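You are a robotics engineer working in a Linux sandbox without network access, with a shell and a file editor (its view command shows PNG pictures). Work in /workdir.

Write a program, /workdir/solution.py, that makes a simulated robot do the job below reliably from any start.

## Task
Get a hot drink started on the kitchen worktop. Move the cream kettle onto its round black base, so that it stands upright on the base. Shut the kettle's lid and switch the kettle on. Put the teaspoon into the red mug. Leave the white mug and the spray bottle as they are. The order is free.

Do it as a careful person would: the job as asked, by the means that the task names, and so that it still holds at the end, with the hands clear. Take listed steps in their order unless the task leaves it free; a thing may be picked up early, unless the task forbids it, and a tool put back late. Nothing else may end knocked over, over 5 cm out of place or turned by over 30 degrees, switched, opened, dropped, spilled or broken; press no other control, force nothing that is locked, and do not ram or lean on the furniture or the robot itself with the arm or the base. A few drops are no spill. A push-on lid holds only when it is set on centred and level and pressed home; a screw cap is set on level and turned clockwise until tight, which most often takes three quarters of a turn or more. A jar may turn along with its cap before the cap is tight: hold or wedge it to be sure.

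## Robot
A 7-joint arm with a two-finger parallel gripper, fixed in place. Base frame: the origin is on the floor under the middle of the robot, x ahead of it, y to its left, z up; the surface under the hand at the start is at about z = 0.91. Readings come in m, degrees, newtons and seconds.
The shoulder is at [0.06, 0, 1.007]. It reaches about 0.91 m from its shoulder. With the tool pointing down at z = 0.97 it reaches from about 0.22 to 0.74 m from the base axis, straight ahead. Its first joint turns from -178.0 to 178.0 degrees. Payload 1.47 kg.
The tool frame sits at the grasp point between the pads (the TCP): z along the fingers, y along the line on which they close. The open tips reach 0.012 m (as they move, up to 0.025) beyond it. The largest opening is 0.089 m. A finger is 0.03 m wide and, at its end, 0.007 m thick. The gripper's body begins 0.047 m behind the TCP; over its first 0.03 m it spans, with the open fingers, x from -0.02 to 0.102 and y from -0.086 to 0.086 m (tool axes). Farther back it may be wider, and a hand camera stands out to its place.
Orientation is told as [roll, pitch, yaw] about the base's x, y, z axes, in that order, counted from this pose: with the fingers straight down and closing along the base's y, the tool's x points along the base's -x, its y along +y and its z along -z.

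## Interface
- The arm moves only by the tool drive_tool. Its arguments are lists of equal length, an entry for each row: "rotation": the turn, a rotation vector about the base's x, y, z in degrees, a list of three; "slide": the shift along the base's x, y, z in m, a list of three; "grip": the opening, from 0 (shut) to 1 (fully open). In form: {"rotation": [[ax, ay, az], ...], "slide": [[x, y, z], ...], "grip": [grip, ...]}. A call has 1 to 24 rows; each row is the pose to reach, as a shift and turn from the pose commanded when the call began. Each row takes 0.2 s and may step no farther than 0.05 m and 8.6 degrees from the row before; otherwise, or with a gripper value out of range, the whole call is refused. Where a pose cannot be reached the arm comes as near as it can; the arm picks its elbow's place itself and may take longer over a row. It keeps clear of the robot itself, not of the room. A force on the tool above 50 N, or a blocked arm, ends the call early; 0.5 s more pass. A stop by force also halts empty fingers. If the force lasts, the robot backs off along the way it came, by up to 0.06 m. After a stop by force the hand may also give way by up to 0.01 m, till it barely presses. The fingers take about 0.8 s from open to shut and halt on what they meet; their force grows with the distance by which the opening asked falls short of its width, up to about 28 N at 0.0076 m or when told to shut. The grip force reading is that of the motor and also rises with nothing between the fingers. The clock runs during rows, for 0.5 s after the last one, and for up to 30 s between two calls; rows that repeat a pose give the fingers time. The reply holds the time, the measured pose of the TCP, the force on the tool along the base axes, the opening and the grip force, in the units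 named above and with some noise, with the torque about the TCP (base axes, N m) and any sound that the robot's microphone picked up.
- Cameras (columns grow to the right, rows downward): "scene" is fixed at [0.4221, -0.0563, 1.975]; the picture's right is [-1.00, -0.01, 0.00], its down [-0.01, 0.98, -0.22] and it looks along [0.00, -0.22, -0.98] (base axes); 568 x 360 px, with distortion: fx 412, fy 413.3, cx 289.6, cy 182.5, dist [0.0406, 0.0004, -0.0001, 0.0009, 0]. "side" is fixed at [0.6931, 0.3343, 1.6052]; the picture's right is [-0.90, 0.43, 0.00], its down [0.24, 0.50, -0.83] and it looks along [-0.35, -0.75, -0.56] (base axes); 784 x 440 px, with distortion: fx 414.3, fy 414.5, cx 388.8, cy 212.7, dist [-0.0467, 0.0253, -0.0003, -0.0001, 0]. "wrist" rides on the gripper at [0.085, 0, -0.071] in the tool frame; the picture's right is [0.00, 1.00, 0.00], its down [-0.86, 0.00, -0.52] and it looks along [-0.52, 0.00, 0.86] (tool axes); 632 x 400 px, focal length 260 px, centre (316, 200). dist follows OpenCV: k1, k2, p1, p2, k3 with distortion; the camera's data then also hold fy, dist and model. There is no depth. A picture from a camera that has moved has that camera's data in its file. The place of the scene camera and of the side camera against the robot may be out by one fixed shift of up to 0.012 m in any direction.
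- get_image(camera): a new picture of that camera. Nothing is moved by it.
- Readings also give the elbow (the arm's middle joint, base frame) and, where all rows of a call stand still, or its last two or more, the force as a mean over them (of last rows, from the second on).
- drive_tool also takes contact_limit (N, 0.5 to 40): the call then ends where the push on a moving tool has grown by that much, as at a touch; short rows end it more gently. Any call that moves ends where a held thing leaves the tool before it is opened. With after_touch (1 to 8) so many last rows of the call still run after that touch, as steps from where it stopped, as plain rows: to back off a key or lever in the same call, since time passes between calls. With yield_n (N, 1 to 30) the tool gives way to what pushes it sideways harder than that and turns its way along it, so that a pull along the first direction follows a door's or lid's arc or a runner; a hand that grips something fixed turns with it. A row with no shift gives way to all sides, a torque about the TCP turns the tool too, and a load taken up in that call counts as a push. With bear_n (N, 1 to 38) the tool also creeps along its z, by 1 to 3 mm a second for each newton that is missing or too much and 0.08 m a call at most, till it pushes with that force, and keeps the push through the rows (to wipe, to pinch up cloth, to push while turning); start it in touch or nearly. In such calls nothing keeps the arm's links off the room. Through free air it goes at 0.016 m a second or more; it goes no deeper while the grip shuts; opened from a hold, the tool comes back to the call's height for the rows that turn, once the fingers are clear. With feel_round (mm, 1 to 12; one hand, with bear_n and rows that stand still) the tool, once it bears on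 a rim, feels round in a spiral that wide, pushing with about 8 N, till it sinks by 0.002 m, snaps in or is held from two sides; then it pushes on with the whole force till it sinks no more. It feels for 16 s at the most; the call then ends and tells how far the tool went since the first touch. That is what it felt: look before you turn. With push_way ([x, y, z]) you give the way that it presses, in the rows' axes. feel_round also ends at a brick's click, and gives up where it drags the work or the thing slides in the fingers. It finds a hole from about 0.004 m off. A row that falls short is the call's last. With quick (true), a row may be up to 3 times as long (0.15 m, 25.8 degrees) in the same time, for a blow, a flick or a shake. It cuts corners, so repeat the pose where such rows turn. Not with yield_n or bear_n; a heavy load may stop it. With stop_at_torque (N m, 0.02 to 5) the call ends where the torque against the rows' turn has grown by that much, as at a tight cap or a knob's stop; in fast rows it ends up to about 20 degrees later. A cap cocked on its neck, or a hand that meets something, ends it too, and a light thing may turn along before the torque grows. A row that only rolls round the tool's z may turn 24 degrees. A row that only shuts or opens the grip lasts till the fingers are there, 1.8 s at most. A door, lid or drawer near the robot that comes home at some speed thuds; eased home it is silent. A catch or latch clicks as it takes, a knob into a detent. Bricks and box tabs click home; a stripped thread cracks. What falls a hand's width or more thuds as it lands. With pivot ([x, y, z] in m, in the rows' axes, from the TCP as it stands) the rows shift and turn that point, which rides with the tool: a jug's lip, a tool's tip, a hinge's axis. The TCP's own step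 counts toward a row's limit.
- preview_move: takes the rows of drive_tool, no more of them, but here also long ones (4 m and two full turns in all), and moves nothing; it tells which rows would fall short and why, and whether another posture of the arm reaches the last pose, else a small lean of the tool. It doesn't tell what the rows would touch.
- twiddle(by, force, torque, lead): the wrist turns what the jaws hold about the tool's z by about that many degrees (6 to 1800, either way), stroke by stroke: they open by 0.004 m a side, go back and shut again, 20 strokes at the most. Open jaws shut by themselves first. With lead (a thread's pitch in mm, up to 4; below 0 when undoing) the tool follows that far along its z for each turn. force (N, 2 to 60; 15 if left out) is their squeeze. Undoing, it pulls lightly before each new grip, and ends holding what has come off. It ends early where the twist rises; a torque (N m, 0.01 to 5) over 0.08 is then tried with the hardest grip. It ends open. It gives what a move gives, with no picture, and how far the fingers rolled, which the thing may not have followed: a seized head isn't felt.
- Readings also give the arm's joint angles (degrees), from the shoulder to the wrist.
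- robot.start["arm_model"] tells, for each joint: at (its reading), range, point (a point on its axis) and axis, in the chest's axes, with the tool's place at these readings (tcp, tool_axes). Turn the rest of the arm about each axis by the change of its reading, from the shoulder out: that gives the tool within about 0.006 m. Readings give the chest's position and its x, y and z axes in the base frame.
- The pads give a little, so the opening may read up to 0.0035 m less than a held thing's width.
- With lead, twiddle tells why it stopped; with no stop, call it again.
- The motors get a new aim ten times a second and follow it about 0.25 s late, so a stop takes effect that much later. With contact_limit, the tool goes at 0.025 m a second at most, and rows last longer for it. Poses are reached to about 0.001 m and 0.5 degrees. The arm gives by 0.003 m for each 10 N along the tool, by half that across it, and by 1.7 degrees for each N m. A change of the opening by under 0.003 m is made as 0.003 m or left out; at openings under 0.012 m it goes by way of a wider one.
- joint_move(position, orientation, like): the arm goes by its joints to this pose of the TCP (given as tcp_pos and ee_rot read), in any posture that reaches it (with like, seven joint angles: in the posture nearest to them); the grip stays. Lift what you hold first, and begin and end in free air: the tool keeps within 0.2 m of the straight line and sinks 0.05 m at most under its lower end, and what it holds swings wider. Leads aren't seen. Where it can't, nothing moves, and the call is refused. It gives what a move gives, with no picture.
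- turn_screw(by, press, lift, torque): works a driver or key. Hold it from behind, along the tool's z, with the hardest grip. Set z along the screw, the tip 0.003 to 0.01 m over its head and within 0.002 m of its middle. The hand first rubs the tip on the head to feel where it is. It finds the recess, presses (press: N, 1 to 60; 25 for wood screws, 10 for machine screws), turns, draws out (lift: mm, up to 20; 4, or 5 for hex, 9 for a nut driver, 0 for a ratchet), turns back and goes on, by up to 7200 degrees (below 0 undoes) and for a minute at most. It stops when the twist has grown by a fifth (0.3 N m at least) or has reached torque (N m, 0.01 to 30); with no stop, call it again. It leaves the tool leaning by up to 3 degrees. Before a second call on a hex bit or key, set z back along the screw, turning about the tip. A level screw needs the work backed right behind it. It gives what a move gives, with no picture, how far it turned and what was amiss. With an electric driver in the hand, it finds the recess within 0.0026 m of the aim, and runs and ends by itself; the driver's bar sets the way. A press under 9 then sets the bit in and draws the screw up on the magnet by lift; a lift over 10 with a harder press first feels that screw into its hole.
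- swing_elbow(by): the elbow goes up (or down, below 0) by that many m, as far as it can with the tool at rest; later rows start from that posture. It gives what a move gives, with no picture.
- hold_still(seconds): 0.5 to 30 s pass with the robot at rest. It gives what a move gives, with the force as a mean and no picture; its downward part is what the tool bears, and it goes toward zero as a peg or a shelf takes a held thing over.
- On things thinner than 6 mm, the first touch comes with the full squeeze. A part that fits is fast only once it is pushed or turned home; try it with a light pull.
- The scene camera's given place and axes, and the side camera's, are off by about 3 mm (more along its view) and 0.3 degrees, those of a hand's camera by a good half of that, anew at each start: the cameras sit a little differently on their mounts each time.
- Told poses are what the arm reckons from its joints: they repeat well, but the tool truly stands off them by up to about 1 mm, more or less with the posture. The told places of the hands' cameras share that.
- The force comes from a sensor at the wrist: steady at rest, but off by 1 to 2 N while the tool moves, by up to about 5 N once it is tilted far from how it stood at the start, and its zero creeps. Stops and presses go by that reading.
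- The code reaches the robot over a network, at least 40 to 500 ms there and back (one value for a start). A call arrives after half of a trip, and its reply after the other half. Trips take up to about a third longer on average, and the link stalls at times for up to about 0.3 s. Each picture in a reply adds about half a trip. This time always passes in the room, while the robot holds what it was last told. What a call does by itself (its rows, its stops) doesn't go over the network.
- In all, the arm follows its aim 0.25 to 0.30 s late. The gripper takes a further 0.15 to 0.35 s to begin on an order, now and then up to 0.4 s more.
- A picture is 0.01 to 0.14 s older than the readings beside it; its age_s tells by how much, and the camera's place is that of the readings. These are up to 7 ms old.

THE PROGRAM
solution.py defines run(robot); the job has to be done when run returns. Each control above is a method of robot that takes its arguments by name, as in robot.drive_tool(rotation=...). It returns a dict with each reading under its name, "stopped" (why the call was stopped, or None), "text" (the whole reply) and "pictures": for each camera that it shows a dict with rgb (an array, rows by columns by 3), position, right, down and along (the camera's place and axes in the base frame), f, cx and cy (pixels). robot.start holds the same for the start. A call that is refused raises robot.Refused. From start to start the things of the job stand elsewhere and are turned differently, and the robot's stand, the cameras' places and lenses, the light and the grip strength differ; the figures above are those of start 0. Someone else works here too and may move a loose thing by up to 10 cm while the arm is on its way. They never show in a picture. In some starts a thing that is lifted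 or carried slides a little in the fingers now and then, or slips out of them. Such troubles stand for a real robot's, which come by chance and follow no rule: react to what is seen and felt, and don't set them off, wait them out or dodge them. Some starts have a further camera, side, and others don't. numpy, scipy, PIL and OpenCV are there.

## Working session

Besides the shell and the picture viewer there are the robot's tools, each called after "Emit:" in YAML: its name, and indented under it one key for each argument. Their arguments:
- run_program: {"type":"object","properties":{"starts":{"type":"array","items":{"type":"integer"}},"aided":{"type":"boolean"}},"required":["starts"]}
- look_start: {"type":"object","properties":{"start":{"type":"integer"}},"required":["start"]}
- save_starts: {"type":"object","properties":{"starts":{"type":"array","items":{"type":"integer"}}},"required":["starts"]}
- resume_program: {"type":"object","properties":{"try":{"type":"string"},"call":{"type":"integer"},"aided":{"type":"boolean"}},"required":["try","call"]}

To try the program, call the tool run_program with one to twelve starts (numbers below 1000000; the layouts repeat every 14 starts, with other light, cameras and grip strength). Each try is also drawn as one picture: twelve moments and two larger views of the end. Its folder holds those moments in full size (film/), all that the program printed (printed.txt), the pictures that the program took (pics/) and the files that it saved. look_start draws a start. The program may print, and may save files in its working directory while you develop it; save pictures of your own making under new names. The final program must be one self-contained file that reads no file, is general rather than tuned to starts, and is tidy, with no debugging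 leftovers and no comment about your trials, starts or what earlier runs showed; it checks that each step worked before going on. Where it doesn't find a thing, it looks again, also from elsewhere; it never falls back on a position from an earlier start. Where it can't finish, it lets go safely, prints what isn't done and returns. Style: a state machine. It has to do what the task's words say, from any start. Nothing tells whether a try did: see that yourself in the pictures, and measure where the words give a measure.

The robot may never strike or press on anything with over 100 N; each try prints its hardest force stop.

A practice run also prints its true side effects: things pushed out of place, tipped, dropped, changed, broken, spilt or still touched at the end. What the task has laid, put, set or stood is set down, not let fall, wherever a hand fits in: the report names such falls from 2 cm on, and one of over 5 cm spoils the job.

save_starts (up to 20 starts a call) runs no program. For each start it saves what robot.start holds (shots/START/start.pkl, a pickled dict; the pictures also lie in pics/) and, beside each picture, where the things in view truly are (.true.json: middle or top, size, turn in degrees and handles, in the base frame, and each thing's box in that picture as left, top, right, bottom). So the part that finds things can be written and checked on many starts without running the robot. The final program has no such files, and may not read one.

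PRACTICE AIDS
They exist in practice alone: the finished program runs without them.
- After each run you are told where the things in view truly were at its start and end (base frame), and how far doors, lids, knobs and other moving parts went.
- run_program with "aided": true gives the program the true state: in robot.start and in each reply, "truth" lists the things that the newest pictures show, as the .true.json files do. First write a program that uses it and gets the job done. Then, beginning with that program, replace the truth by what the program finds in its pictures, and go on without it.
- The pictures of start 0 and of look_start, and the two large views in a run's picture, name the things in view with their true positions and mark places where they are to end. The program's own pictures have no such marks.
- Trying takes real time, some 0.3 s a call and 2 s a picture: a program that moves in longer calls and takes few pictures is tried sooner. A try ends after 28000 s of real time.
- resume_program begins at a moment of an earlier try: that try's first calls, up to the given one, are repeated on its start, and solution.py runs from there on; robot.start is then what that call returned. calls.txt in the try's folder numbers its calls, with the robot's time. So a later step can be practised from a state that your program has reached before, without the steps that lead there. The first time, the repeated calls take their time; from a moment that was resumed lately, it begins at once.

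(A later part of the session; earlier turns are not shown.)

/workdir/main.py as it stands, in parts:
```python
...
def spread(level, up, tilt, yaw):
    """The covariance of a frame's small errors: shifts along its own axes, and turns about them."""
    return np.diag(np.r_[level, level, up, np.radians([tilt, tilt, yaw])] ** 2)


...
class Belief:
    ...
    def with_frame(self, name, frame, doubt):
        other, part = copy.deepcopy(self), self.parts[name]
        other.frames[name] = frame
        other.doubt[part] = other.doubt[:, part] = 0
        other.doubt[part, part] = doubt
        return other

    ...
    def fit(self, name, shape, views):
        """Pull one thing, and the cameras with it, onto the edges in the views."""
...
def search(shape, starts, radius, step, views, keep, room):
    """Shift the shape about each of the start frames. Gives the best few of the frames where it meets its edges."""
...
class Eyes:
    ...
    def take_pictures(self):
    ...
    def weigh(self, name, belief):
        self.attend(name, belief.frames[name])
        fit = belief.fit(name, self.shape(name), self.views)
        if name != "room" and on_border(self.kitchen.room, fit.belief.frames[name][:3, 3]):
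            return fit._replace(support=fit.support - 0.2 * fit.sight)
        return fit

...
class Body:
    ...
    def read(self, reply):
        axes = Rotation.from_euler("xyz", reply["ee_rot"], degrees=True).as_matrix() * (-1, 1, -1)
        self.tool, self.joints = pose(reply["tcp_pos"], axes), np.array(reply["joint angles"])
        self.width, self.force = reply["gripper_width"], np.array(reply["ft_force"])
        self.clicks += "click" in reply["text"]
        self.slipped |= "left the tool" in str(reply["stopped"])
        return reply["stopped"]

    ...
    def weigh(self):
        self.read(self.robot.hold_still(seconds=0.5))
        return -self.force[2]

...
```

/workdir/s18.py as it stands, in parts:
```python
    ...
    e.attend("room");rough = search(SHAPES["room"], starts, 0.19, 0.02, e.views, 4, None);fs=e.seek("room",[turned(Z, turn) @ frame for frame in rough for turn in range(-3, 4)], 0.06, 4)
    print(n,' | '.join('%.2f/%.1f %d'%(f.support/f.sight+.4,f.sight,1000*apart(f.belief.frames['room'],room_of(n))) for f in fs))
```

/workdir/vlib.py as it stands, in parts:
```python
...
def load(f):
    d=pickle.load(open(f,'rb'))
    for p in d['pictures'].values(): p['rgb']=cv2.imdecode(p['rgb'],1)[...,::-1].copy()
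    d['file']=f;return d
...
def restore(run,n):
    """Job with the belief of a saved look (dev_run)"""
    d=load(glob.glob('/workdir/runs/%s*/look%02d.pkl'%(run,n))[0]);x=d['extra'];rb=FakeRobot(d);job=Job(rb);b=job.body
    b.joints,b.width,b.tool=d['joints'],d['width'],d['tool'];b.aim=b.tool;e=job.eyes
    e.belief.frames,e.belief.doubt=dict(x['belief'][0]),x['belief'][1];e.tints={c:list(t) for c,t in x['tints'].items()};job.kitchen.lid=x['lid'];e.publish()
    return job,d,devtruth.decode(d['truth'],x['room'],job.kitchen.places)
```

Emit:
run_program:
  starts: [112,113,115,116]
  aided: true

```text
start 112: the program ran to its end; ended at 234 s after 137 calls; force stops 0; side effects: none; picture: runs/036_start112/film.png
truly, at the start (base frame, m): kettle middle [0.495, -0.493, 1.008], turned 148.0 degrees; kettle base top [0.298, -0.63, 0.927], turned -66.0 degrees; kettle lid middle [0.476, -0.482, 1.166], turned to 81.9 degrees (shut 0.0, open 82.0); kettle switch middle [0.526, -0.398, 0.932], turned to -0.0 degrees (shut 0.0, open 14.0); teaspoon middle [0.376, -0.107, 0.917], turned -165.0 degrees; mug middle [0.596, -0.154, 0.957], turned -46.0 degrees; tea bag middle [0.284, -0.241, 0.915]
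truly, at the end (base frame, m): kettle middle [0.268, -0.654, 1.024], turned -170.0 degrees; kettle base top [0.301, -0.644, 0.927], turned -67.0 degrees; kettle lid middle [0.296, -0.65, 1.125], turned to -0.0 degrees (shut 0.0, open 82.0); kettle switch middle [0.229, -0.564, 0.939], turned to 14.0 degrees (shut 0.0, open 14.0); teaspoon middle [0.376, -0.107, 0.917], turned -165.0 degrees; mug middle [0.596, -0.154, 0.957], turned -46.0 degrees; tea bag middle [0.284, -0.241, 0.915]; kettle base middle [0.301, -0.644, 0.921], turned -67.0 degrees; mug middle [0.424, -0.254, 0.957], turned -95.0 degrees; top drawer middle [0.317, -0.428, 0.787], slid to 0.0 (shut 0.0, open 0.475); second socket switch middle [0.575, -0.667, 1.167], turned to 7.0 degrees (shut -7.0, open 7.0); socket switch middle [0.596, -0.646, 1.167], turned to -7.0 degrees (shut -7.0, open 7.0)
truly, parts that move: kettle lid turns from 0 (shut) to 82 (open) degrees: 81.9 at the start, -0 to 81.9 on the way, -0 at the end; kettle switch turns from 0 (shut) to 14 (open) degrees: -0 at the start, -0 to 14 on the way, 14 at the end; spray bottle trigger turns from 0 (shut) to 20 (open) degrees: -0 at the start, -0 to -0 on the way, -0 at the end; socket switch turns from -7 (shut) to 7 (open) degrees: -7 at the start, -7 to -7 on the way, -7 at the end; second socket switch turns from -7 (shut) to 7 (open) degrees: 7 at the start, 7 to 7 on the way, 7 at the end; top drawer slides from 0 (shut) to 475 (open) mm: 0 at the start, 0 to 0 on the way, 0 at the end; second drawer slides from 0 (shut) to 475 (open) mm: 0 at the start, 0 to 0 on the way, 0 at the end; microwave door turns from 0 (shut) to 100 (open) degrees: 0 at the start, 0 to 0 on the way, 0 at the end
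layout 0 cams 2
INJECT at way 0.111
 width 0.0 force [ 0.9 -1.   0.1] slipped False
#63 carry kettle:   the kettle does not hang in the hand
end t233 calls 137 troubles 0 seat 6.2

start 113: the program ran to its end; ended at 223 s after 143 calls; force stops 0; side effects: none; picture: runs/036_start113/film.png
truly, at the start (base frame, m): kettle middle [0.631, -0.515, 1.008], turned -128.0 degrees; kettle base top [0.279, -0.492, 0.927], turned -59.0 degrees; kettle lid middle [0.618, -0.532, 1.166], turned to 81.9 degrees (shut 0.0, open 82.0); kettle switch middle [0.54, -0.474, 0.932], turned to -0.0 degrees (shut 0.0, open 14.0); teaspoon middle [0.561, 0.031, 0.917], turned 59.0 degrees; mug middle [0.667, -0.225, 0.957], turned 174.0 degrees
truly, at the end (base frame, m): kettle middle [0.247, -0.526, 1.024], turned -144.0 degrees; kettle base top [0.272, -0.502, 0.927], turned -66.0 degrees; kettle lid middle [0.27, -0.51, 1.125], turned to -0.0 degrees (shut 0.0, open 82.0); kettle switch middle [0.171, -0.462, 0.939], turned to 14.0 degrees (shut 0.0, open 14.0); teaspoon middle [0.561, 0.031, 0.917], turned 59.0 degrees; mug middle [0.667, -0.225, 0.957], turned 174.0 degrees; kettle base middle [0.272, -0.502, 0.921], turned -66.0 degrees; microwave door middle [-0.082, -0.73, 0.993], turned to 0.0 degrees (shut 0.0, open 100.0); tea bag middle [0.354, -0.17, 0.915]
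truly, parts that move: kettle lid turns from 0 (shut) to 82 (open) degrees: 81.9 at the start, -0 to 81.9 on the way, -0 at the end; kettle switch turns from 0 (shut) to 14 (open) degrees: -0 at the start, -0 to 14 on the way, 14 at the end; spray bottle trigger turns from 0 (shut) to 20 (open) degrees: -0 at the start, -0 to -0 on the way, -0 at the end; socket switch turns from -7 (shut) to 7 (open) degrees: -7 at the start, -7 to -7 on the way, -7 at the end; second socket switch turns from -7 (shut) to 7 (open) degrees: 7 at the start, 7 to 7 on the way, 7 at the end; top drawer slides from 0 (shut) to 475 (open) mm: 0 at the start, 0 to 0 on the way, 0 at the end; microwave door turns from 0 (shut) to 100 (open) degrees: 0 at the start, 0 to 0 on the way, 0 at the end; second drawer slides from 0 (shut) to 475 (open) mm: 0 at the start, 0 to 0 on the way, 0 at the end
layout 1 cams 2
INJECT at way 0.062
 width 0.0256 force [-1.   0.2  0.4] slipped False
#78 carry kettle:   the kettle does not hang in the hand
end t222 calls 143 troubles 0 seat 2.7

start 115: the program ran to its end; ended at 302 s after 198 calls; force stops 0; side effects: kettle base was pushed out of place; picture: runs/036_start115/film.png
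truly, at the start (base frame, m): kettle middle [0.566, -0.491, 1.008], turned -141.0 degrees; kettle base top [0.208, -0.574, 0.927], turned -15.0 degrees; kettle lid middle [0.549, -0.505, 1.166], turned to 81.9 degrees (shut 0.0, open 82.0); kettle switch middle [0.487, -0.431, 0.932], turned to -0.0 degrees (shut 0.0, open 14.0); teaspoon middle [0.598, -0.143, 0.917], turned -5.0 degrees; mug middle [0.531, 0.024, 0.957], turned 138.0 degrees; tea bag middle [0.319, -0.205, 0.915]
truly, at the end (base frame, m): kettle middle [0.128, -0.527, 1.024], turned 139.0 degrees; kettle lid middle [0.148, -0.546, 1.125], turned to -0.0 degrees (shut 0.0, open 82.0); kettle switch middle [0.173, -0.44, 0.939], turned to 14.0 degrees (shut 0.0, open 14.0); teaspoon middle [0.598, -0.143, 0.917], turned -5.0 degrees; mug middle [0.531, 0.024, 0.957], turned 138.0 degrees; tea bag middle [0.319, -0.205, 0.915]; kettle base middle [0.15, -0.548, 0.921], turned -39.0 degrees; mug middle [0.46, -0.219, 0.957], turned -95.0 degrees; top drawer middle [0.352, -0.392, 0.787], slid to 0.0 (shut 0.0, open 0.475)
truly, parts that move: kettle lid turns from 0 (shut) to 82 (open) degrees: 81.9 at the start, -0 to 81.9 on the way, -0 at the end; kettle switch turns from 0 (shut) to 14 (open) degrees: -0 at the start, -0 to 14 on the way, 14 at the end; spray bottle trigger turns from 0 (shut) to 20 (open) degrees: -0 at the start, -0 to -0 on the way, -0 at the end; socket switch turns from -7 (shut) to 7 (open) degrees: -7 at the start, -7 to -7 on the way, -7 at the end; second socket switch turns from -7 (shut) to 7 (open) degrees: 7 at the start, 7 to 7 on the way, 7 at the end; top drawer slides from 0 (shut) to 475 (open) mm: 0 at the start, 0 to 0 on the way, 0 at the end; microwave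 door turns from 0 (shut) to 100 (open) degrees: 0 at the start, 0 to 0 on the way, 0 at the end; second drawer slides from 0 (shut) to 475 (open) mm: 0 at the start, 0 to 0 on the way, 0 at the end
layout 3 cams 3
INJECT at way 0.165
 width 0.0228 force [ 0.4  0.5 -1.6] slipped False
#80 carry kettle:   the kettle does not hang in the hand
#118 carry kettle:   trouble: a move was stopped in row 2: the force on the tool changed by as much as was asked
#119 carry kettle:   the kettle does not hang in the hand
end t301 calls 198 troubles 1 seat 1.4

start 116: the program ran to its end; ended at 518 s after 368 calls; force stops 0; side effects: none; picture: runs/036_start116/film.png
truly, at the start (base frame, m): kettle middle [0.647, -0.044, 1.008], turned 101.0 degrees; kettle base top [0.391, -0.188, 0.927], turned 123.0 degrees; kettle lid middle [0.643, -0.023, 1.166], turned to 81.9 degrees (shut 0.0, open 82.0); kettle switch middle [0.738, -0.003, 0.932], turned to -0.0 degrees (shut 0.0, open 14.0); teaspoon middle [0.311, 0.226, 0.917], turned 87.0 degrees; mug middle [0.402, 0.368, 0.957], turned -3.0 degrees; tea bag middle [0.371, 0.08, 0.915]; mug middle [0.48, 0.17, 0.957], turned -50.0 degrees
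truly, at the end (base frame, m): kettle middle [0.534, -0.124, 1.016], turned 41.0 degrees; kettle base top [0.389, -0.189, 0.927], turned 122.0 degrees; kettle lid middle [0.537, -0.128, 1.12], turned to -0.0 degrees (shut 0.0, open 82.0); kettle switch middle [0.595, -0.193, 0.931], turned to -0.0 degrees (shut 0.0, open 14.0); teaspoon middle [0.311, 0.226, 0.917], turned 87.0 degrees; mug middle [0.402, 0.368, 0.957], turned -3.0 degrees; mug middle [0.48, 0.17, 0.957], turned -50.0 degrees
truly, parts that move: kettle lid turns from 0 (shut) to 82 (open) degrees: 81.9 at the start, -0 to 81.9 on the way, -0 at the end; kettle switch turns from 0 (shut) to 14 (open) degrees: -0 at the start, -0 to -0 on the way, -0 at the end; spray bottle trigger turns from 0 (shut) to 20 (open) degrees: -0 at the start, -0 to -0 on the way, -0 at the end; socket switch turns from -7 (shut) to 7 (open) degrees: -7 at the start, -7 to -7 on the way, -7 at the end; second socket switch turns from -7 (shut) to 7 (open) degrees: 7 at the start, 7 to 7 on the way, 7 at the end; left door of the right tea cupboard turns from 0 (shut) to 100 (open) degrees: 0 at the start, 0 to 0 on the way, 0 at the end
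layout 4 cams 3
INJECT at way 0.097
 width 0.0 force [-1.1 -0.1 -0.3] slipped False
#78 carry kettle:   trouble: a move was stopped in row 3: the force on the tool changed by as much as was asked
#78 recover:   the kettle slipped out
#118 lift kettle:   trouble: the kettle is not in sight
#155 lift kettle:   trouble: the kettle is not in sight
#193 lift kettle:   trouble: the kettle is not in sight
#227 lift kettle:   trouble: the kettle is not in sight
#263 lift kettle:   trouble: the kettle is not in sight
#296 lift kettle:   trouble: the kettle is not in sight
#332 lift kettle:   trouble: the kettle is not in sight
#368 finish: not done: stand the kettle on its base
#368 finish: not done: switch the kettle on
end t518 calls 368 troubles 8
```

```bash
cd /workdir && for s in 115 116; do echo == $s; grep -n "LOOK\|^#\|^ *#" runs/036_start$s/log.txt | cut -c1-170 | sed -n '/carry kettle/,$p' | head -42; done
```

```text
== 115
36:#64 carry kettle
37:   #65 hold_ t99 p[0.492, -0.549, 1.085] F[-3, 2, -12] w0.0232  
38:   LOOK07  ba:2/ re:3/-0 ke:66/42~ bo:3/-6 wh:1/0 sp:-- lid+1 room 2
39:   #69 drive3 t104 p[0.464, -0.553, 1.087] F[0, 1, -10] w0.0232   K[0.566, -0.546]/0.899/17 l-0 s0
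40:   #70 drive3 t106 p[0.437, -0.557, 1.087] F[-1, 2, -8] w0.0232   K[0.539, -0.553]/0.9/17 l-0 s0
41:   #71 drive3 t108 p[0.409, -0.56, 1.087] F[0, 2, -9] w0.0228   K[0.512, -0.56]/0.9/17 l-0 s-0
42:   #72 drive3 t110 p[0.381, -0.564, 1.087] F[0, 1, -9] w0.0228   K[0.484, -0.567]/0.9/17 l-0 s-0
43:   #73 drive3 t112 p[0.353, -0.568, 1.086] F[0, 1, -8] w0.0228   K[0.456, -0.573]/0.9/17 l-0 s-0
44:   #74 drive4 t114 p[0.32, -0.572, 1.086] F[0, 1, -9] w0.0228   K[0.422, -0.581]/0.9/17 l-0 s-0
45:   #75 drive4 t117 p[0.286, -0.575, 1.086] F[0, 1, -10] w0.0232   K[0.388, -0.588]/0.899/17 l-0 s-0
46:   #76 drive4 t119 p[0.252, -0.579, 1.088] F[1, 2, -8] w0.0236   K[0.352, -0.597]/0.899/17 l-0 s-0
47:   #77 drive6 t123 p[0.251, -0.579, 1.087] F[0, 1, 0] w0.0502   K[0.355, -0.59]/0.909/10 l-0 s0
48:   #78 drive5 t125 p[0.252, -0.579, 1.084] F[0, 0, -2] w0.0228   K[0.359, -0.628]/0.902/13 l-0 s-0
49:   #79 drive4 t127 p[0.218, -0.583, 1.086] F[1, 2, 0] w0.0228   K[0.326, -0.631]/0.901/14 l-0 s-0
50:   #80 hold_ t128 p[0.218, -0.583, 1.086] F[0, 2, 0] w0.0228  
51:#80   the kettle does not hang in the hand
52:#80 let go
53:   #81 drive24 t131 p[0.218, -0.585, 1.085] F[1, -1, 1] w0.0228 stopped in row 8: the force on the tool changed by as much as was asked; the commanded pose now lies on
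54:   #82 drive3 t133 p[0.217, -0.583, 1.084] F[0, 1, 0] w0.0452   K[0.333, -0.624]/0.908/10 l-0 s0
55:   #83 drive7 t135 p[0.201, -0.536, 1.134] F[0, 1, 0] w0.0452   K[0.334, -0.618]/0.908/10 l-0 s0
56:#83 recover
57:#83 survey
58:   #84 drive3 t137 p[0.201, -0.536, 1.134] F[0, 1, 0] w0.0889   K[0.334, -0.618]/0.908/10 l-0 s0
59:   LOOK08  ba:3/ re:2/-0 ke:17/1 bo:? wh:? sp:-- lid+1 room 1
60:   LOOK09  ba:3/ re:2/-0 ke:18/1 bo:? wh:? sp:-- lid+1 room 1
61:#98 decide
62:#98 lift kettle
63:   #99 drive3 t155 p[0.426, 0.024, 1.378] F[0, 1, 0] w0.0448   K[0.334, -0.618]/0.908/10 l-0 s0
64:   #103 joint t161 p[0.25, -0.519, 1.141] F[0, 1, 0] w0.0448   dq10.2
65:   LOOK10  ba:3/ re:2/-0 ke:19/0 bo:? wh:1/1 sp:-- lid+1 room 1
66:   #107 drive7 t168 p[0.223, -0.571, 1.088] F[0, 2, 0] w0.0448   K[0.333, -0.62]/0.909/10 l-0 s0
67:   #108 drive1 t169 p[0.22, -0.574, 1.084] F[1, 2, 0] w0.0448   K[0.333, -0.62]/0.909/10 l-0 s-0
68:   #109 hold_ t170 p[0.22, -0.574, 1.084] F[1, 2, -1] w0.0448  
69:   #110 drive3 t172 p[0.222, -0.574, 1.083] F[3, 1, -2] w0.0346   K[0.332, -0.62]/0.909/10 l-0 s-0
70:   #111 drive2 t173 p[0.226, -0.576, 1.09] F[2, 2, -4] w0.0338   K[0.33, -0.622]/0.907/10 l-0 s0
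71:   #112 drive3 t176 p[0.225, -0.577, 1.09] F[0, 1, -3] w0.0236   K[0.326, -0.63]/0.909/9 l-0 s0
72:   #113 drive7 t178 p[0.201, -0.567, 1.113] F[1, 2, -9] w0.0251   K[0.271, -0.662]/0.898/19 l-0 s-0
73:#113 carry kettle
74:   #114 hold_ t179 p[0.202, -0.567, 1.112] F[1, 2, -8] w0.0251  
75:   LOOK11  ba:2/ re:2/-0 ke:75/30~ bo:? wh:? sp:-- lid+1 room 1
76:   #118 drive3 t184 p[0.194, -0.561, 1.114] F[0, 2, -7] w0.0247 stopped in row 2: the force on the tool changed by as much as was asked; the commanded pose now lies on
77:#118   trouble: a move was stopped in row 2: the force on the tool changed by as much as was asked
== 116
37:#61 carry kettle
38:   #62 hold_ t83 p[0.629, 0.046, 1.088] F[0, 1, -15] w0.0256  
39:   LOOK07  ba:1/ re:4/2 ke:3/0~ bo:0/-3 wh:3/-2 sp:-- lid+1 room 1
40:   #66 drive4 t87 p[0.622, 0.033, 1.087] F[-1, 1, -15] w0.0256   K[0.623, -0.091]/0.947/2 l-0 s0
41:   #67 drive4 t89 p[0.615, 0.017, 1.088] F[-1, 0, -15] w0.0256   K[0.595, -0.104]/0.947/2 l-0 s0
42:   #68 drive4 t91 p[0.607, 0.005, 1.088] F[-1, 0, -14] w0.0260   K[0.568, -0.111]/0.947/2 l-0 s0
43:   #69 drive4 t93 p[0.595, -0.02, 1.088] F[0, 0, -14] w0.0260   K[0.537, -0.128]/0.948/2 l-0 s0
44:   #70 drive4 t95 p[0.584, -0.044, 1.088] F[-1, 0, -14] w0.0260   K[0.509, -0.141]/0.948/2 l-0 s0
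45:   #71 drive4 t97 p[0.573, -0.069, 1.088] F[0, -1, -14] w0.0260   K[0.481, -0.15]/0.948/2 l-0 s0
46:   #72 hold_ t98 p[0.572, -0.068, 1.088] F[-1, -1, -14] w0.0256  
47:   LOOK08  ba:1/ re:4/2 ke:4/1~ bo:1/-3 wh:3/-2 sp:-- lid+1 room 1
48:   #76 drive6 t103 p[0.574, -0.067, 1.091] F[2, 1, -1] w0.0496   K[0.509, -0.156]/0.894/13 l-0 s-0
49:   #77 drive5 t106 p[0.572, -0.068, 1.088] F[-1, 0, 0] w0.0000   K[0.514, -0.153]/0.886/16 l-0 s0
50:   #78 drive3 t108 p[0.561, -0.078, 1.088] F[-1, -1, 0] w0.0000 stopped in row 3: the force on the tool changed by as much as was asked; the commanded pose now lies on
51:#78   trouble: a move was stopped in row 3: the force on the tool changed by as much as was asked
52:#78 recover
53:#78   the kettle slipped out
54:   #79 drive6 t111 p[0.533, -0.042, 1.14] F[0, -1, 0] w0.0000   K[0.51, -0.145]/0.888/16 l-0 s-0
55:#79 survey
56:   #80 drive3 t113 p[0.533, -0.042, 1.14] F[0, -1, 0] w0.0888   K[0.51, -0.145]/0.888/16 l-0 s-0
57:   LOOK09  ba:1/ re:3/2 ke:-- bo:? wh:3/-2 sp:-- lid+1 room 1
58:   LOOK10  ba:1/ re:3/2 ke:-- bo:? wh:2/-2 sp:-- lid+1 room 1
59:   LOOK11  ba:1/ re:2/2 ke:-- bo:? wh:? sp:-- lid+1 room 1
60:   LOOK12  ba:0/ re:2/2 ke:-- bo:? wh:2/-1 sp:-- lid+1 room 1
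61:   LOOK13  ba:0/ re:3/2 ke:-- bo:? wh:? sp:-- lid+1 room 2
62:   LOOK14  ba:1/ re:3/2 ke:-- bo:? wh:? sp:-- lid+1 room 2
63:#118 decide
64:#118 lift kettle
65:#118   trouble: the kettle is not in sight
66:#118 recover
67:#118 survey
68:   LOOK15  ba:1/ re:3/2 ke:-- bo:? wh:? sp:-- lid+1 room 2
69:   LOOK16  ba:1/ re:3/2 ke:-- bo:? wh:? sp:-- lid+1 room 2
70:   LOOK17  ba:1/ re:3/1 ke:-- bo:? wh:? sp:-- lid+1 room 2
71:   LOOK18  ba:1/ re:3/1 ke:-- bo:? wh:2/-1 sp:-- lid+1 room 2
72:   LOOK19  ba:1/ re:3/1 ke:-- bo:? wh:? sp:-- lid+1 room 1
73:   LOOK20  ba:1/ re:3/1 ke:-- bo:? wh:2/-1 sp:-- lid+1 room 1
74:#155 decide
75:#155 lift kettle
76:#155   trouble: the kettle is not in sight
77:#155 recover
78:#155 survey
```

View /workdir/runs/036_start116/film.png

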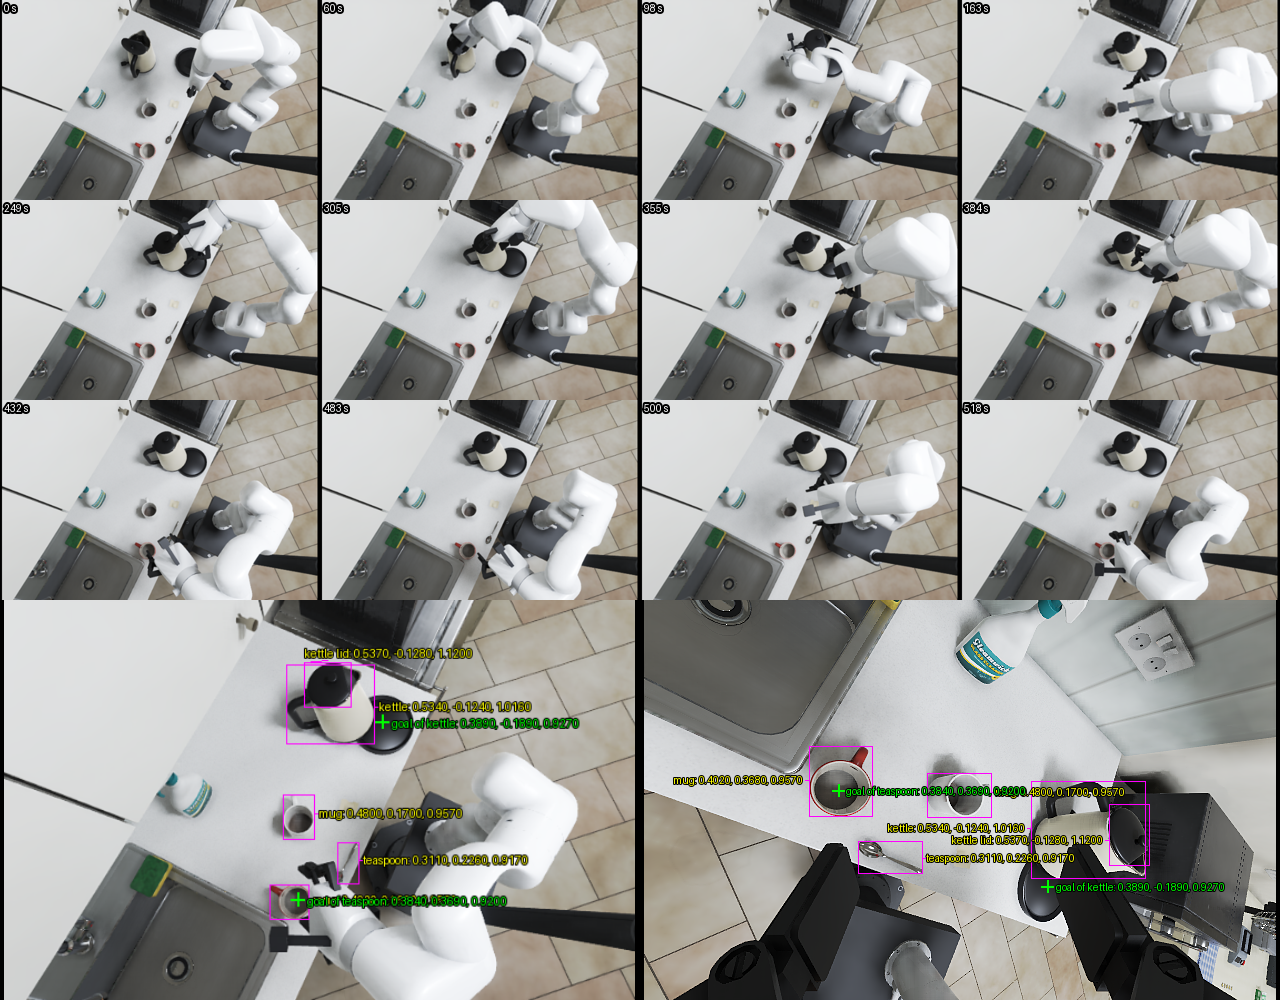

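```bash
cd /workdir && sed -n 22,38p runs/036_start115/log.txt | cut -c1-150; sed -n 78,125p runs/036_start115/log.txt | cut -c1-150 | grep -v joint; cat lk.py vlib.py | head -70
```

```text
   #43 drive1 t63 p[0.592, -0.449, 1.155] F[1, 2, 11] w0.0000  heard: click K[0.591, -0.471]/0.91/0 l0 s0
   #44 drive4 t65 p[0.591, -0.451, 1.168] F[-1, 1, 0] w0.0000   K[0.591, -0.471]/0.91/0 l-0 s0
   #45 drive4 t66 p[0.567, -0.421, 1.2] F[-1, 1, 0] w0.0000   K[0.591, -0.471]/0.91/0 l-0 s0
#45 decide
#45 lift kettle
   #46 drive3 t69 p[0.566, -0.421, 1.2] F[-1, 1, 0] w0.0452   K[0.591, -0.471]/0.91/0 l-0 s0
   LOOK06  ba:2/ re:3/-0 ke:1/0 bo:3/-6 wh:1/-0 sp:-- lid+1 room 2
   #58 drive7 t88 p[0.488, -0.549, 1.046] F[-1, 1, 0] w0.0452   K[0.591, -0.471]/0.91/0 l-0 s0
   #59 drive1 t89 p[0.49, -0.552, 1.042] F[-1, 1, 0] w0.0452   K[0.591, -0.471]/0.91/0 l-0 s0
   #60 hold_ t90 p[0.49, -0.552, 1.041] F[-1, 1, 0] w0.0452  
   #61 drive3 t92 p[0.491, -0.551, 1.042] F[1, 2, 0] w0.0346   K[0.591, -0.472]/0.91/0 l-0 s0
   #62 drive2 t93 p[0.493, -0.55, 1.049] F[0, 1, -1] w0.0338   K[0.59, -0.472]/0.91/0 l-0 s0
   #63 drive3 t95 p[0.493, -0.55, 1.047] F[-2, 0, 0] w0.0239   K[0.588, -0.473]/0.909/1 l-0 s0
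   #64 drive8 t98 p[0.493, -0.55, 1.083] F[0, 0, -13] w0.0289   K[0.599, -0.504]/0.924/5 l-0 s0
#64 carry kettle
   #65 hold_ t99 p[0.492, -0.549, 1.085] F[-3, 2, -12] w0.0232  
   LOOK07  ba:2/ re:3/-0 ke:66/42~ bo:3/-6 wh:1/0 sp:-- lid+1 room 2
#118 recover
#118 carry kettle
   #119 hold_ t185 p[0.194, -0.56, 1.114] F[0, 3, -6] w0.0247  
#119   the kettle does not hang in the hand
#119 let go
   #120 drive24 t187 p[0.195, -0.561, 1.106] F[1, 0, -8] w0.0239 stopped in row 7: the force on the tool changed by as much as was asked; the commande
   #121 drive3 t190 p[0.194, -0.56, 1.104] F[0, 1, 0] w0.0456   K[0.257, -0.666]/0.907/11 l-0 s0
   #122 drive7 t193 p[0.213, -0.509, 1.15] F[0, 1, 0] w0.0456   K[0.257, -0.666]/0.907/11 l-0 s0
#122 recover
#122 survey
   #123 drive3 t195 p[0.213, -0.509, 1.15] F[0, 2, 0] w0.0889   K[0.257, -0.666]/0.907/11 l-0 s0
   LOOK12  ba:4/ re:2/-0 ke:19/-1 bo:? wh:? sp:-- lid+1 room 1
   LOOK13  ba:4/ re:2/-0 ke:20/-1 bo:? wh:? sp:-- lid+1 room 1
#134 decide
#134 lift kettle
   #135 drive3 t210 p[0.438, -0.046, 1.389] F[0, 1, 0] w0.0452   K[0.257, -0.666]/0.907/11 l-0 s0
   LOOK14  ba:3/ re:2/-0 ke:20/-1 bo:? wh:1/1 sp:-- lid+1 room 1
   #143 drive7 t225 p[0.178, -0.574, 1.091] F[1, 2, 0] w0.0452   K[0.257, -0.664]/0.907/11 l-0 s0
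   #144 drive1 t227 p[0.174, -0.577, 1.088] F[2, 1, -1] w0.0452   K[0.257, -0.664]/0.907/11 l-0 s-0
   #145 hold_ t228 p[0.174, -0.577, 1.088] F[2, 1, -1] w0.0456  
   #146 drive3 t230 p[0.175, -0.578, 1.086] F[3, -1, -2] w0.0353   K[0.257, -0.663]/0.908/11 l-0 s-0
   #147 drive2 t231 p[0.177, -0.582, 1.094] F[2, 0, -4] w0.0350   K[0.254, -0.661]/0.906/12 l-0 s0
   #148 drive3 t233 p[0.176, -0.582, 1.091] F[1, 1, -6] w0.0243   K[0.249, -0.667]/0.91/9 l-0 s0
   #149 drive7 t235 p[0.158, -0.559, 1.11] F[0, 1, -14] w0.0243   K[0.241, -0.649]/0.957/4 l-0 s0
#149 carry kettle
   #150 hold_ t236 p[0.158, -0.558, 1.109] F[0, 2, -14] w0.0247  
   LOOK15  ba:4/ re:2/-0 ke:1/-4~ bo:? wh:? sp:-- lid+1 room 1
   #154 drive3 t242 p[0.144, -0.544, 1.113] F[0, 1, -14] w0.0247   K[0.228, -0.634]/0.961/4 l-0 s0
   #155 drive3 t244 p[0.128, -0.528, 1.114] F[0, 1, -14] w0.0247   K[0.211, -0.618]/0.961/4 l-0 s0
   #156 drive3 t246 p[0.112, -0.511, 1.114] F[0, 2, -14] w0.0247   K[0.196, -0.601]/0.962/4 l-0 s0
   #157 drive3 t247 p[0.097, -0.495, 1.115] F[0, 2, -14] w0.0247   K[0.18, -0.584]/0.962/4 l-0 s0
   #158 drive3 t249 p[0.08, -0.479, 1.115] F[0, 2, -14] w0.0247   K[0.163, -0.568]/0.962/4 l-0 s0
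   #159 drive3 t251 p[0.065, -0.462, 1.114] F[0, 2, -14] w0.0247   K[0.148, -0.551]/0.962/4 l-0 s0
   #160 hold_ t252 p[0.065, -0.462, 1.114] F[0, 2, -14] w0.0247  
   LOOK16  ba:4/ re:2/-0 ke:5/-6~ bo:? wh:? sp:-- lid+1 room 1
#163 set kettle down
   #164 drive2 t255 p[0.07, -0.457, 1.107] F[0, 2, -14] w0.0247   K[0.153, -0.547]/0.955/4 l-0 s0
   #165 drive24 t259 p[0.072, -0.457, 1.071] F[1, 1, -9] w0.0243 stopped in row 17: the force on the tool changed by as much as was asked; the command
   LOOK17  ba:3/ re:2/-0 ke:8/-6~ bo:? wh:? sp:-- lid+1 room 1
   #169 drive3 t264 p[0.07, -0.456, 1.068] F[0, 1, 0] w0.0448   K[0.152, -0.548]/0.926/0 l-0 s0
   #170 drive7 t266 p[0.115, -0.416, 1.106] F[0, 1, 0] w0.0448   K[0.152, -0.548]/0.926/0 l-0 s0
#170 inspect kettle
   #171 drive3 t269 p[0.115, -0.416, 1.105] F[0, 1, 0] w0.0889   K[0.152, -0.548]/0.926/0 l-0 s0
   LOOK18  ba:3/ re:2/-0 ke:2/-1 bo:1/-4 wh:1/2 sp:-- lid+1 room 1
#176 decide
#176 press switch
   #177 drive3 t277 p[0.297, -0.344, 1.116] F[0, 2, 0] w0.0000   K[0.152, -0.548]/0.926/0 l-0 s0
import sys,glob
# compact view of a run's log: lk.py RUN [pattern]
for f in sorted(glob.glob('runs/%s*/log.txt'%sys.argv[1])):
    print(f.split('/')[1]);st=''
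    for l in open(f):
        if l.startswith('#') and '  ' not in l: st=l.split(' ',1)[1].strip()
        if 'LOOK' in l and any(st.startswith(p) for p in (sys.argv[2:] or [''])): print('%-15s'%st,l.strip())
import pickle,numpy as np,glob,cv2,time
RUNS={int(r.split('start')[1]):r for r in sorted(glob.glob('/workdir/runs/02[0-2]_*'))}
def load(f):
    d=pickle.load(open(f,'rb'))
    for p in d['pictures'].values(): p['rgb']=cv2.imdecode(p['rgb'],1)[...,::-1].copy()
    d['file']=f;return d
def looks(run,label='any'):
    r=RUNS[run] if isinstance(run,int) else run
    for f in sorted(glob.glob(r+'/look*.pkl')):
        if label=='any' or pickle.load(open(f,'rb'))['label']==label: yield load(f)
def sheet(ims,cols,w,out='/workdir/v/a.png',h=None):
    h=h or int(w*400/632);ims=[cv2.resize(np.ascontiguousarray(i),(w,h),interpolation=cv2.INTER_AREA) for i in ims];ims=[i if i.ndim==3 else np.dstack([i]*3) for i in ims];ims+=[0*ims[0]]*(-len(ims)%cols)
    cv2.imwrite(out,np.vstack([np.hstack(ims[k:k+cols]) for k in range(0,len(ims),cols)])[...,::-1])
import main as M, devtruth
from main import *
def room_of(run):
    a,u0,v0=devtruth.KF[run%14];return turned(Z,a)@pose((u0,v0,TOP))
def truth_of(d,run):
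    return devtruth.decode(d['truth'],room_of(run))
def shape_of(n,T): return placed(T[n],kettle_shape(T.get('lid',0),T.get('switch',0)) if n=='kettle' else SHAPES[n])
COL=[(255,0,255),(0,255,0),(255,128,0),(0,128,255),(255,0,0),(255,255,0),(0,255,255)]
def bare(d,n,tints=None):
    v=View(n,d['pictures'][n],[] if tints is None else tints);v.surround([],[]);return v
def draw(v,shapes,gain=1.5,scale=2,crop=False,most=200,gamma=.8,dot=1):
    im=cv2.resize(np.uint8(255*np.clip(v.image/255*gain,0,1)**gamma),None,fx=scale,fy=scale,interpolation=cv2.INTER_CUBIC);P=[]
    for s in shapes:
        o=v.outline(s,most)
        if o is None: continue
        px=(v.project(o.points)[0]+.5)*scale-.5;P.append(px)
        for p,c in zip(px,o.colours): cv2.circle(im,tuple(np.round(p).astype(int).tolist()),dot,COL[c],-1)
    if crop and P:
        P=np.vstack(P);c=(P.min(0)+P.max(0))/2;h=int(np.ptp(P,axis=0).max()*1.25)
        im=cv2.getRectSubPix(im,(h,h),tuple(c.tolist()))
    return im

class FakeRobot:
    def __init__(s,d0,cams=None):
        s.start=dict(d0['extra']['start']);s.start['pictures']={k:v for k,v in d0['pictures'].items() if not cams or k in cams};s.d=d0
    def get_image(s,camera): return {'pictures':{camera:s.d['pictures'][camera]}}
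def rig(run,cams=None):
    ds=list(looks(run));rb=FakeRobot(ds[0],cams);b=Body(rb);k=Kitchen();e=Eyes(b,k)
    def go(d): rb.d=d;b.joints,b.width,b.tool=d['joints'],d['width'],d['tool']
    return ds,e,go
def at_truth(e,d,r,sig=(.0005,.0003,.1,.4)):
    T=truth_of(d,r);e.kitchen.lid=T.get('lid',0);e.kitchen.switch=T.get('switch',0)
    if 'spoon' in T and T['spoonz'][0][1]>.93: del T['spoon']
    T.setdefault('bottle',room_of(r)@standing(.48,.596,-90,0));T.setdefault('white mug',room_of(r)@standing(.2,.52,-50,0)@pose((-.019,0,0)));T['room']=room_of(r)
    for n in TRAITS:
        if n in T: e.belief=e.belief.with_frame(n,T[n],spread(*sig))
        else: e.belief.frames.pop(n,None)
    if d['label']=='base' or T.get('ktilt',0)>0: T.pop('kettle',0)
    return T

def restore(run,n):
    """Job with the belief of a saved look (dev_run)"""
    d=load(glob.glob('/workdir/runs/%s*/look%02d.pkl'%(run,n))[0]);x=d['extra'];rb=FakeRobot(d);job=Job(rb);b=job.body
    b.joints,b.width,b.tool=d['joints'],d['width'],d['tool'];b.aim=b.tool;e=job.eyes
    e.belief.frames,e.belief.doubt=dict(x['belief'][0]),x['belief'][1];e.tints={c:list(t) for c,t in x['tints'].items()};job.kitchen.lid=x['lid'];e.publish()
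    return job,d,devtruth.decode(d['truth'],x['room'],job.kitchen.places)
```

```bash
cd /workdir && cat > s40.py <<'E'
import glob,re
for f in sorted(glob.glob('runs/0[23]*/log.txt')):
    if int(f[5:8])<27: continue
    L=open(f).read().split('\n');out=[];un=None;st=''
    for i,l in enumerate(L):
        if l.startswith('#') and '  ' not in l: st=l.split(' ',1)[1]
        m=re.search(r'hold_ .*F\[(.*?)\] w([\d.]+)',l)
        if m:
            fz=int(m.group(1).split(',')[2])
            if st=='lift kettle': un=fz;out.append('|')
            elif st=='carry kettle' and un is not None:
                k=[re.search(r'K\[.*?\]/([\d.]+)/(\d+)',x) for x in L[max(0,i-3):i]];k=[x for x in k if x]
                out.append('%d/w%.0f/t%s'%(un-fz,float(m.group(2))*1000,k[-1].group(2) if k else '?'))
    print(f[5:-8].replace('_start',':'),' '.join(out))
E
python3 s40.py
```

```text
027:21 | 14/w26/t2 14/w26/t2 14/w26/t2
027:22 | 14/w26/t1 14/w26/t1 14/w26/t1
027:23 | 14/w26/t1 14/w26/t2 14/w26/t1
027:24 | 14/w26/t1 14/w26/t1 14/w26/t1
027:26 | 13/w25/t3 10/w23/t12 6/w23/t12 5/w23/t? | 15/w26/t3 14/w26/t3 14/w26/t3 14/w26/t2 | 12/w24/t13 12/w24/t18 11/w23/t14 11/w23/t?
027:27 | 17/w27/t1 17/w28/t2 16/w28/t2 16/w28/t2 16/w27/t2 | 16/w28/t1 16/w28/t3 16/w28/t3 16/w28/t3 17/w27/t4 | 16/w27/t1 16/w28/t0 16/w28/t1
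028:26 
029:23 | 14/w26/t1 14/w26/t1 14/w26/t1
029:26 | 13/w25/t3 13/w26/t2 13/w26/t3
030:26 | 16/w24/t3 16/w24/t3 16/w24/t3
031:28 | 17/w27/t0 16/w28/t1 17/w28/t2
031:29 | 14/w26/t1 13/w27/t1 14/w27/t1
031:30 | 14/w27/t2 14/w27/t1 14/w27/t1
031:31 | 14/w25/t2 14/w25/t2 14/w25/t2
031:32 | 13/w27/t2 13/w27/t1 13/w27/t1
031:33 | 16/w26/t1 16/w26/t1 16/w26/t1
031:34 | 16/w24/t2 15/w25/t1 15/w25/t1
031:39 | 14/w28/t1 14/w26/t3 14/w26/t4 14/w26/t5
031:41 | 14/w26/t1 14/w26/t1 14/w26/t1
031:53 | 13/w28/t2 13/w29/t3 13/w29/t3
033:44 | 16/w25/t1 16/w25/t1 16/w25/t1
033:47 | 14/w27/t3 14/w27/t4 14/w27/t4
033:49 | 13/w26/t1 13/w26/t2 13/w26/t2
036:112 | 16/w25/t2 2/w0/t11 | 16/w26/t4 16/w26/t3
036:113 | 14/w26/t2 14/w26/t2 1/w24/t2 | 16/w24/t4 16/w24/t4
036:115 | 12/w23/t5 0/w23/t14 | 7/w25/t19 5/w25/t? | 13/w25/t4 13/w25/t4
036:116 | 14/w26/t2 13/w26/t2
```

```bash
cd /workdir && cat > s41.py <<'E'
# support of the best hang hypothesis in every carry look
import glob,pickle,sys,itertools,numpy as np,vlib,devtruth
from main import *
for r in sorted(sum([glob.glob('runs/%s*'%a) for a in sys.argv[1:]],[])):
    o=[]
    for f in sorted(glob.glob(r+'/look*.pkl')):
        if pickle.load(open(f,'rb'))['label'] not in ('carry kettle','set kettle down'): continue
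        job,d,T=vlib.restore(r[5:],int(f[-6:-4]));e=job.eyes;e.take_pictures()
        b=e.belief.with_frame('kettle',e.belief.frames['kettle'],spread(.002,.002,1,1));fit=e.weigh('kettle',b)
        o.append('%.2f/%.1f'%(fit.support,fit.sight))
    print(r[5:].replace('_start',':'),len(e.tints),' '.join(o))
E
OMP_NUM_THREADS=1 python3 s41.py 029 031 033 036
```

```text
029:23 3 0.42/1.5 0.36/1.2 0.39/0.9 0.35/0.9
029:26 3 0.17/1.2 0.24/1.0 0.29/1.0 0.20/1.0
031:28 2 0.03/0.4 0.12/0.4 0.11/0.5 0.13/0.5
031:29 2 0.15/1.0 0.17/0.7 0.14/0.5 0.16/0.5
031:30 2 0.14/0.8 0.05/0.5 0.05/0.5 0.04/0.5
031:31 3 0.40/1.4 0.28/1.1 0.23/0.8 0.21/0.7
031:32 2 0.11/0.6 0.13/0.5 0.07/0.3 0.07/0.3
031:33 3 0.31/1.4 0.27/1.1 0.29/0.9 0.28/0.9
031:34 3 0.41/1.5 0.30/1.3 0.42/1.1 0.38/1.1
031:39 3 0.22/1.3 0.45/1.4 0.26/1.1 0.39/1.0 0.36/1.1
031:41 2 -0.00/0.4 0.07/0.3 0.05/0.4 0.06/0.4
031:53 2 0.23/1.0 0.18/0.8 0.15/0.6 0.14/0.6
033:44 3 0.33/1.4 0.26/0.9 0.23/0.9 0.21/0.9
033:47 2 0.06/0.8 0.10/0.7 0.07/0.7 0.09/0.7
033:49 2 0.28/0.9 0.21/0.8 0.16/0.6 0.15/0.5
036:112 2 0.10/0.8 0.20/0.8 0.20/0.6 0.14/0.6
036:113 2 0.15/1.0 0.15/0.7 0.09/0.5 0.15/0.5 0.13/0.5
036:115 3 -0.30/1.3 -0.35/1.2 -0.05/0.7 0.06/0.5 0.07/0.5
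036:116 3 0.21/1.3 0.19/0.9
```

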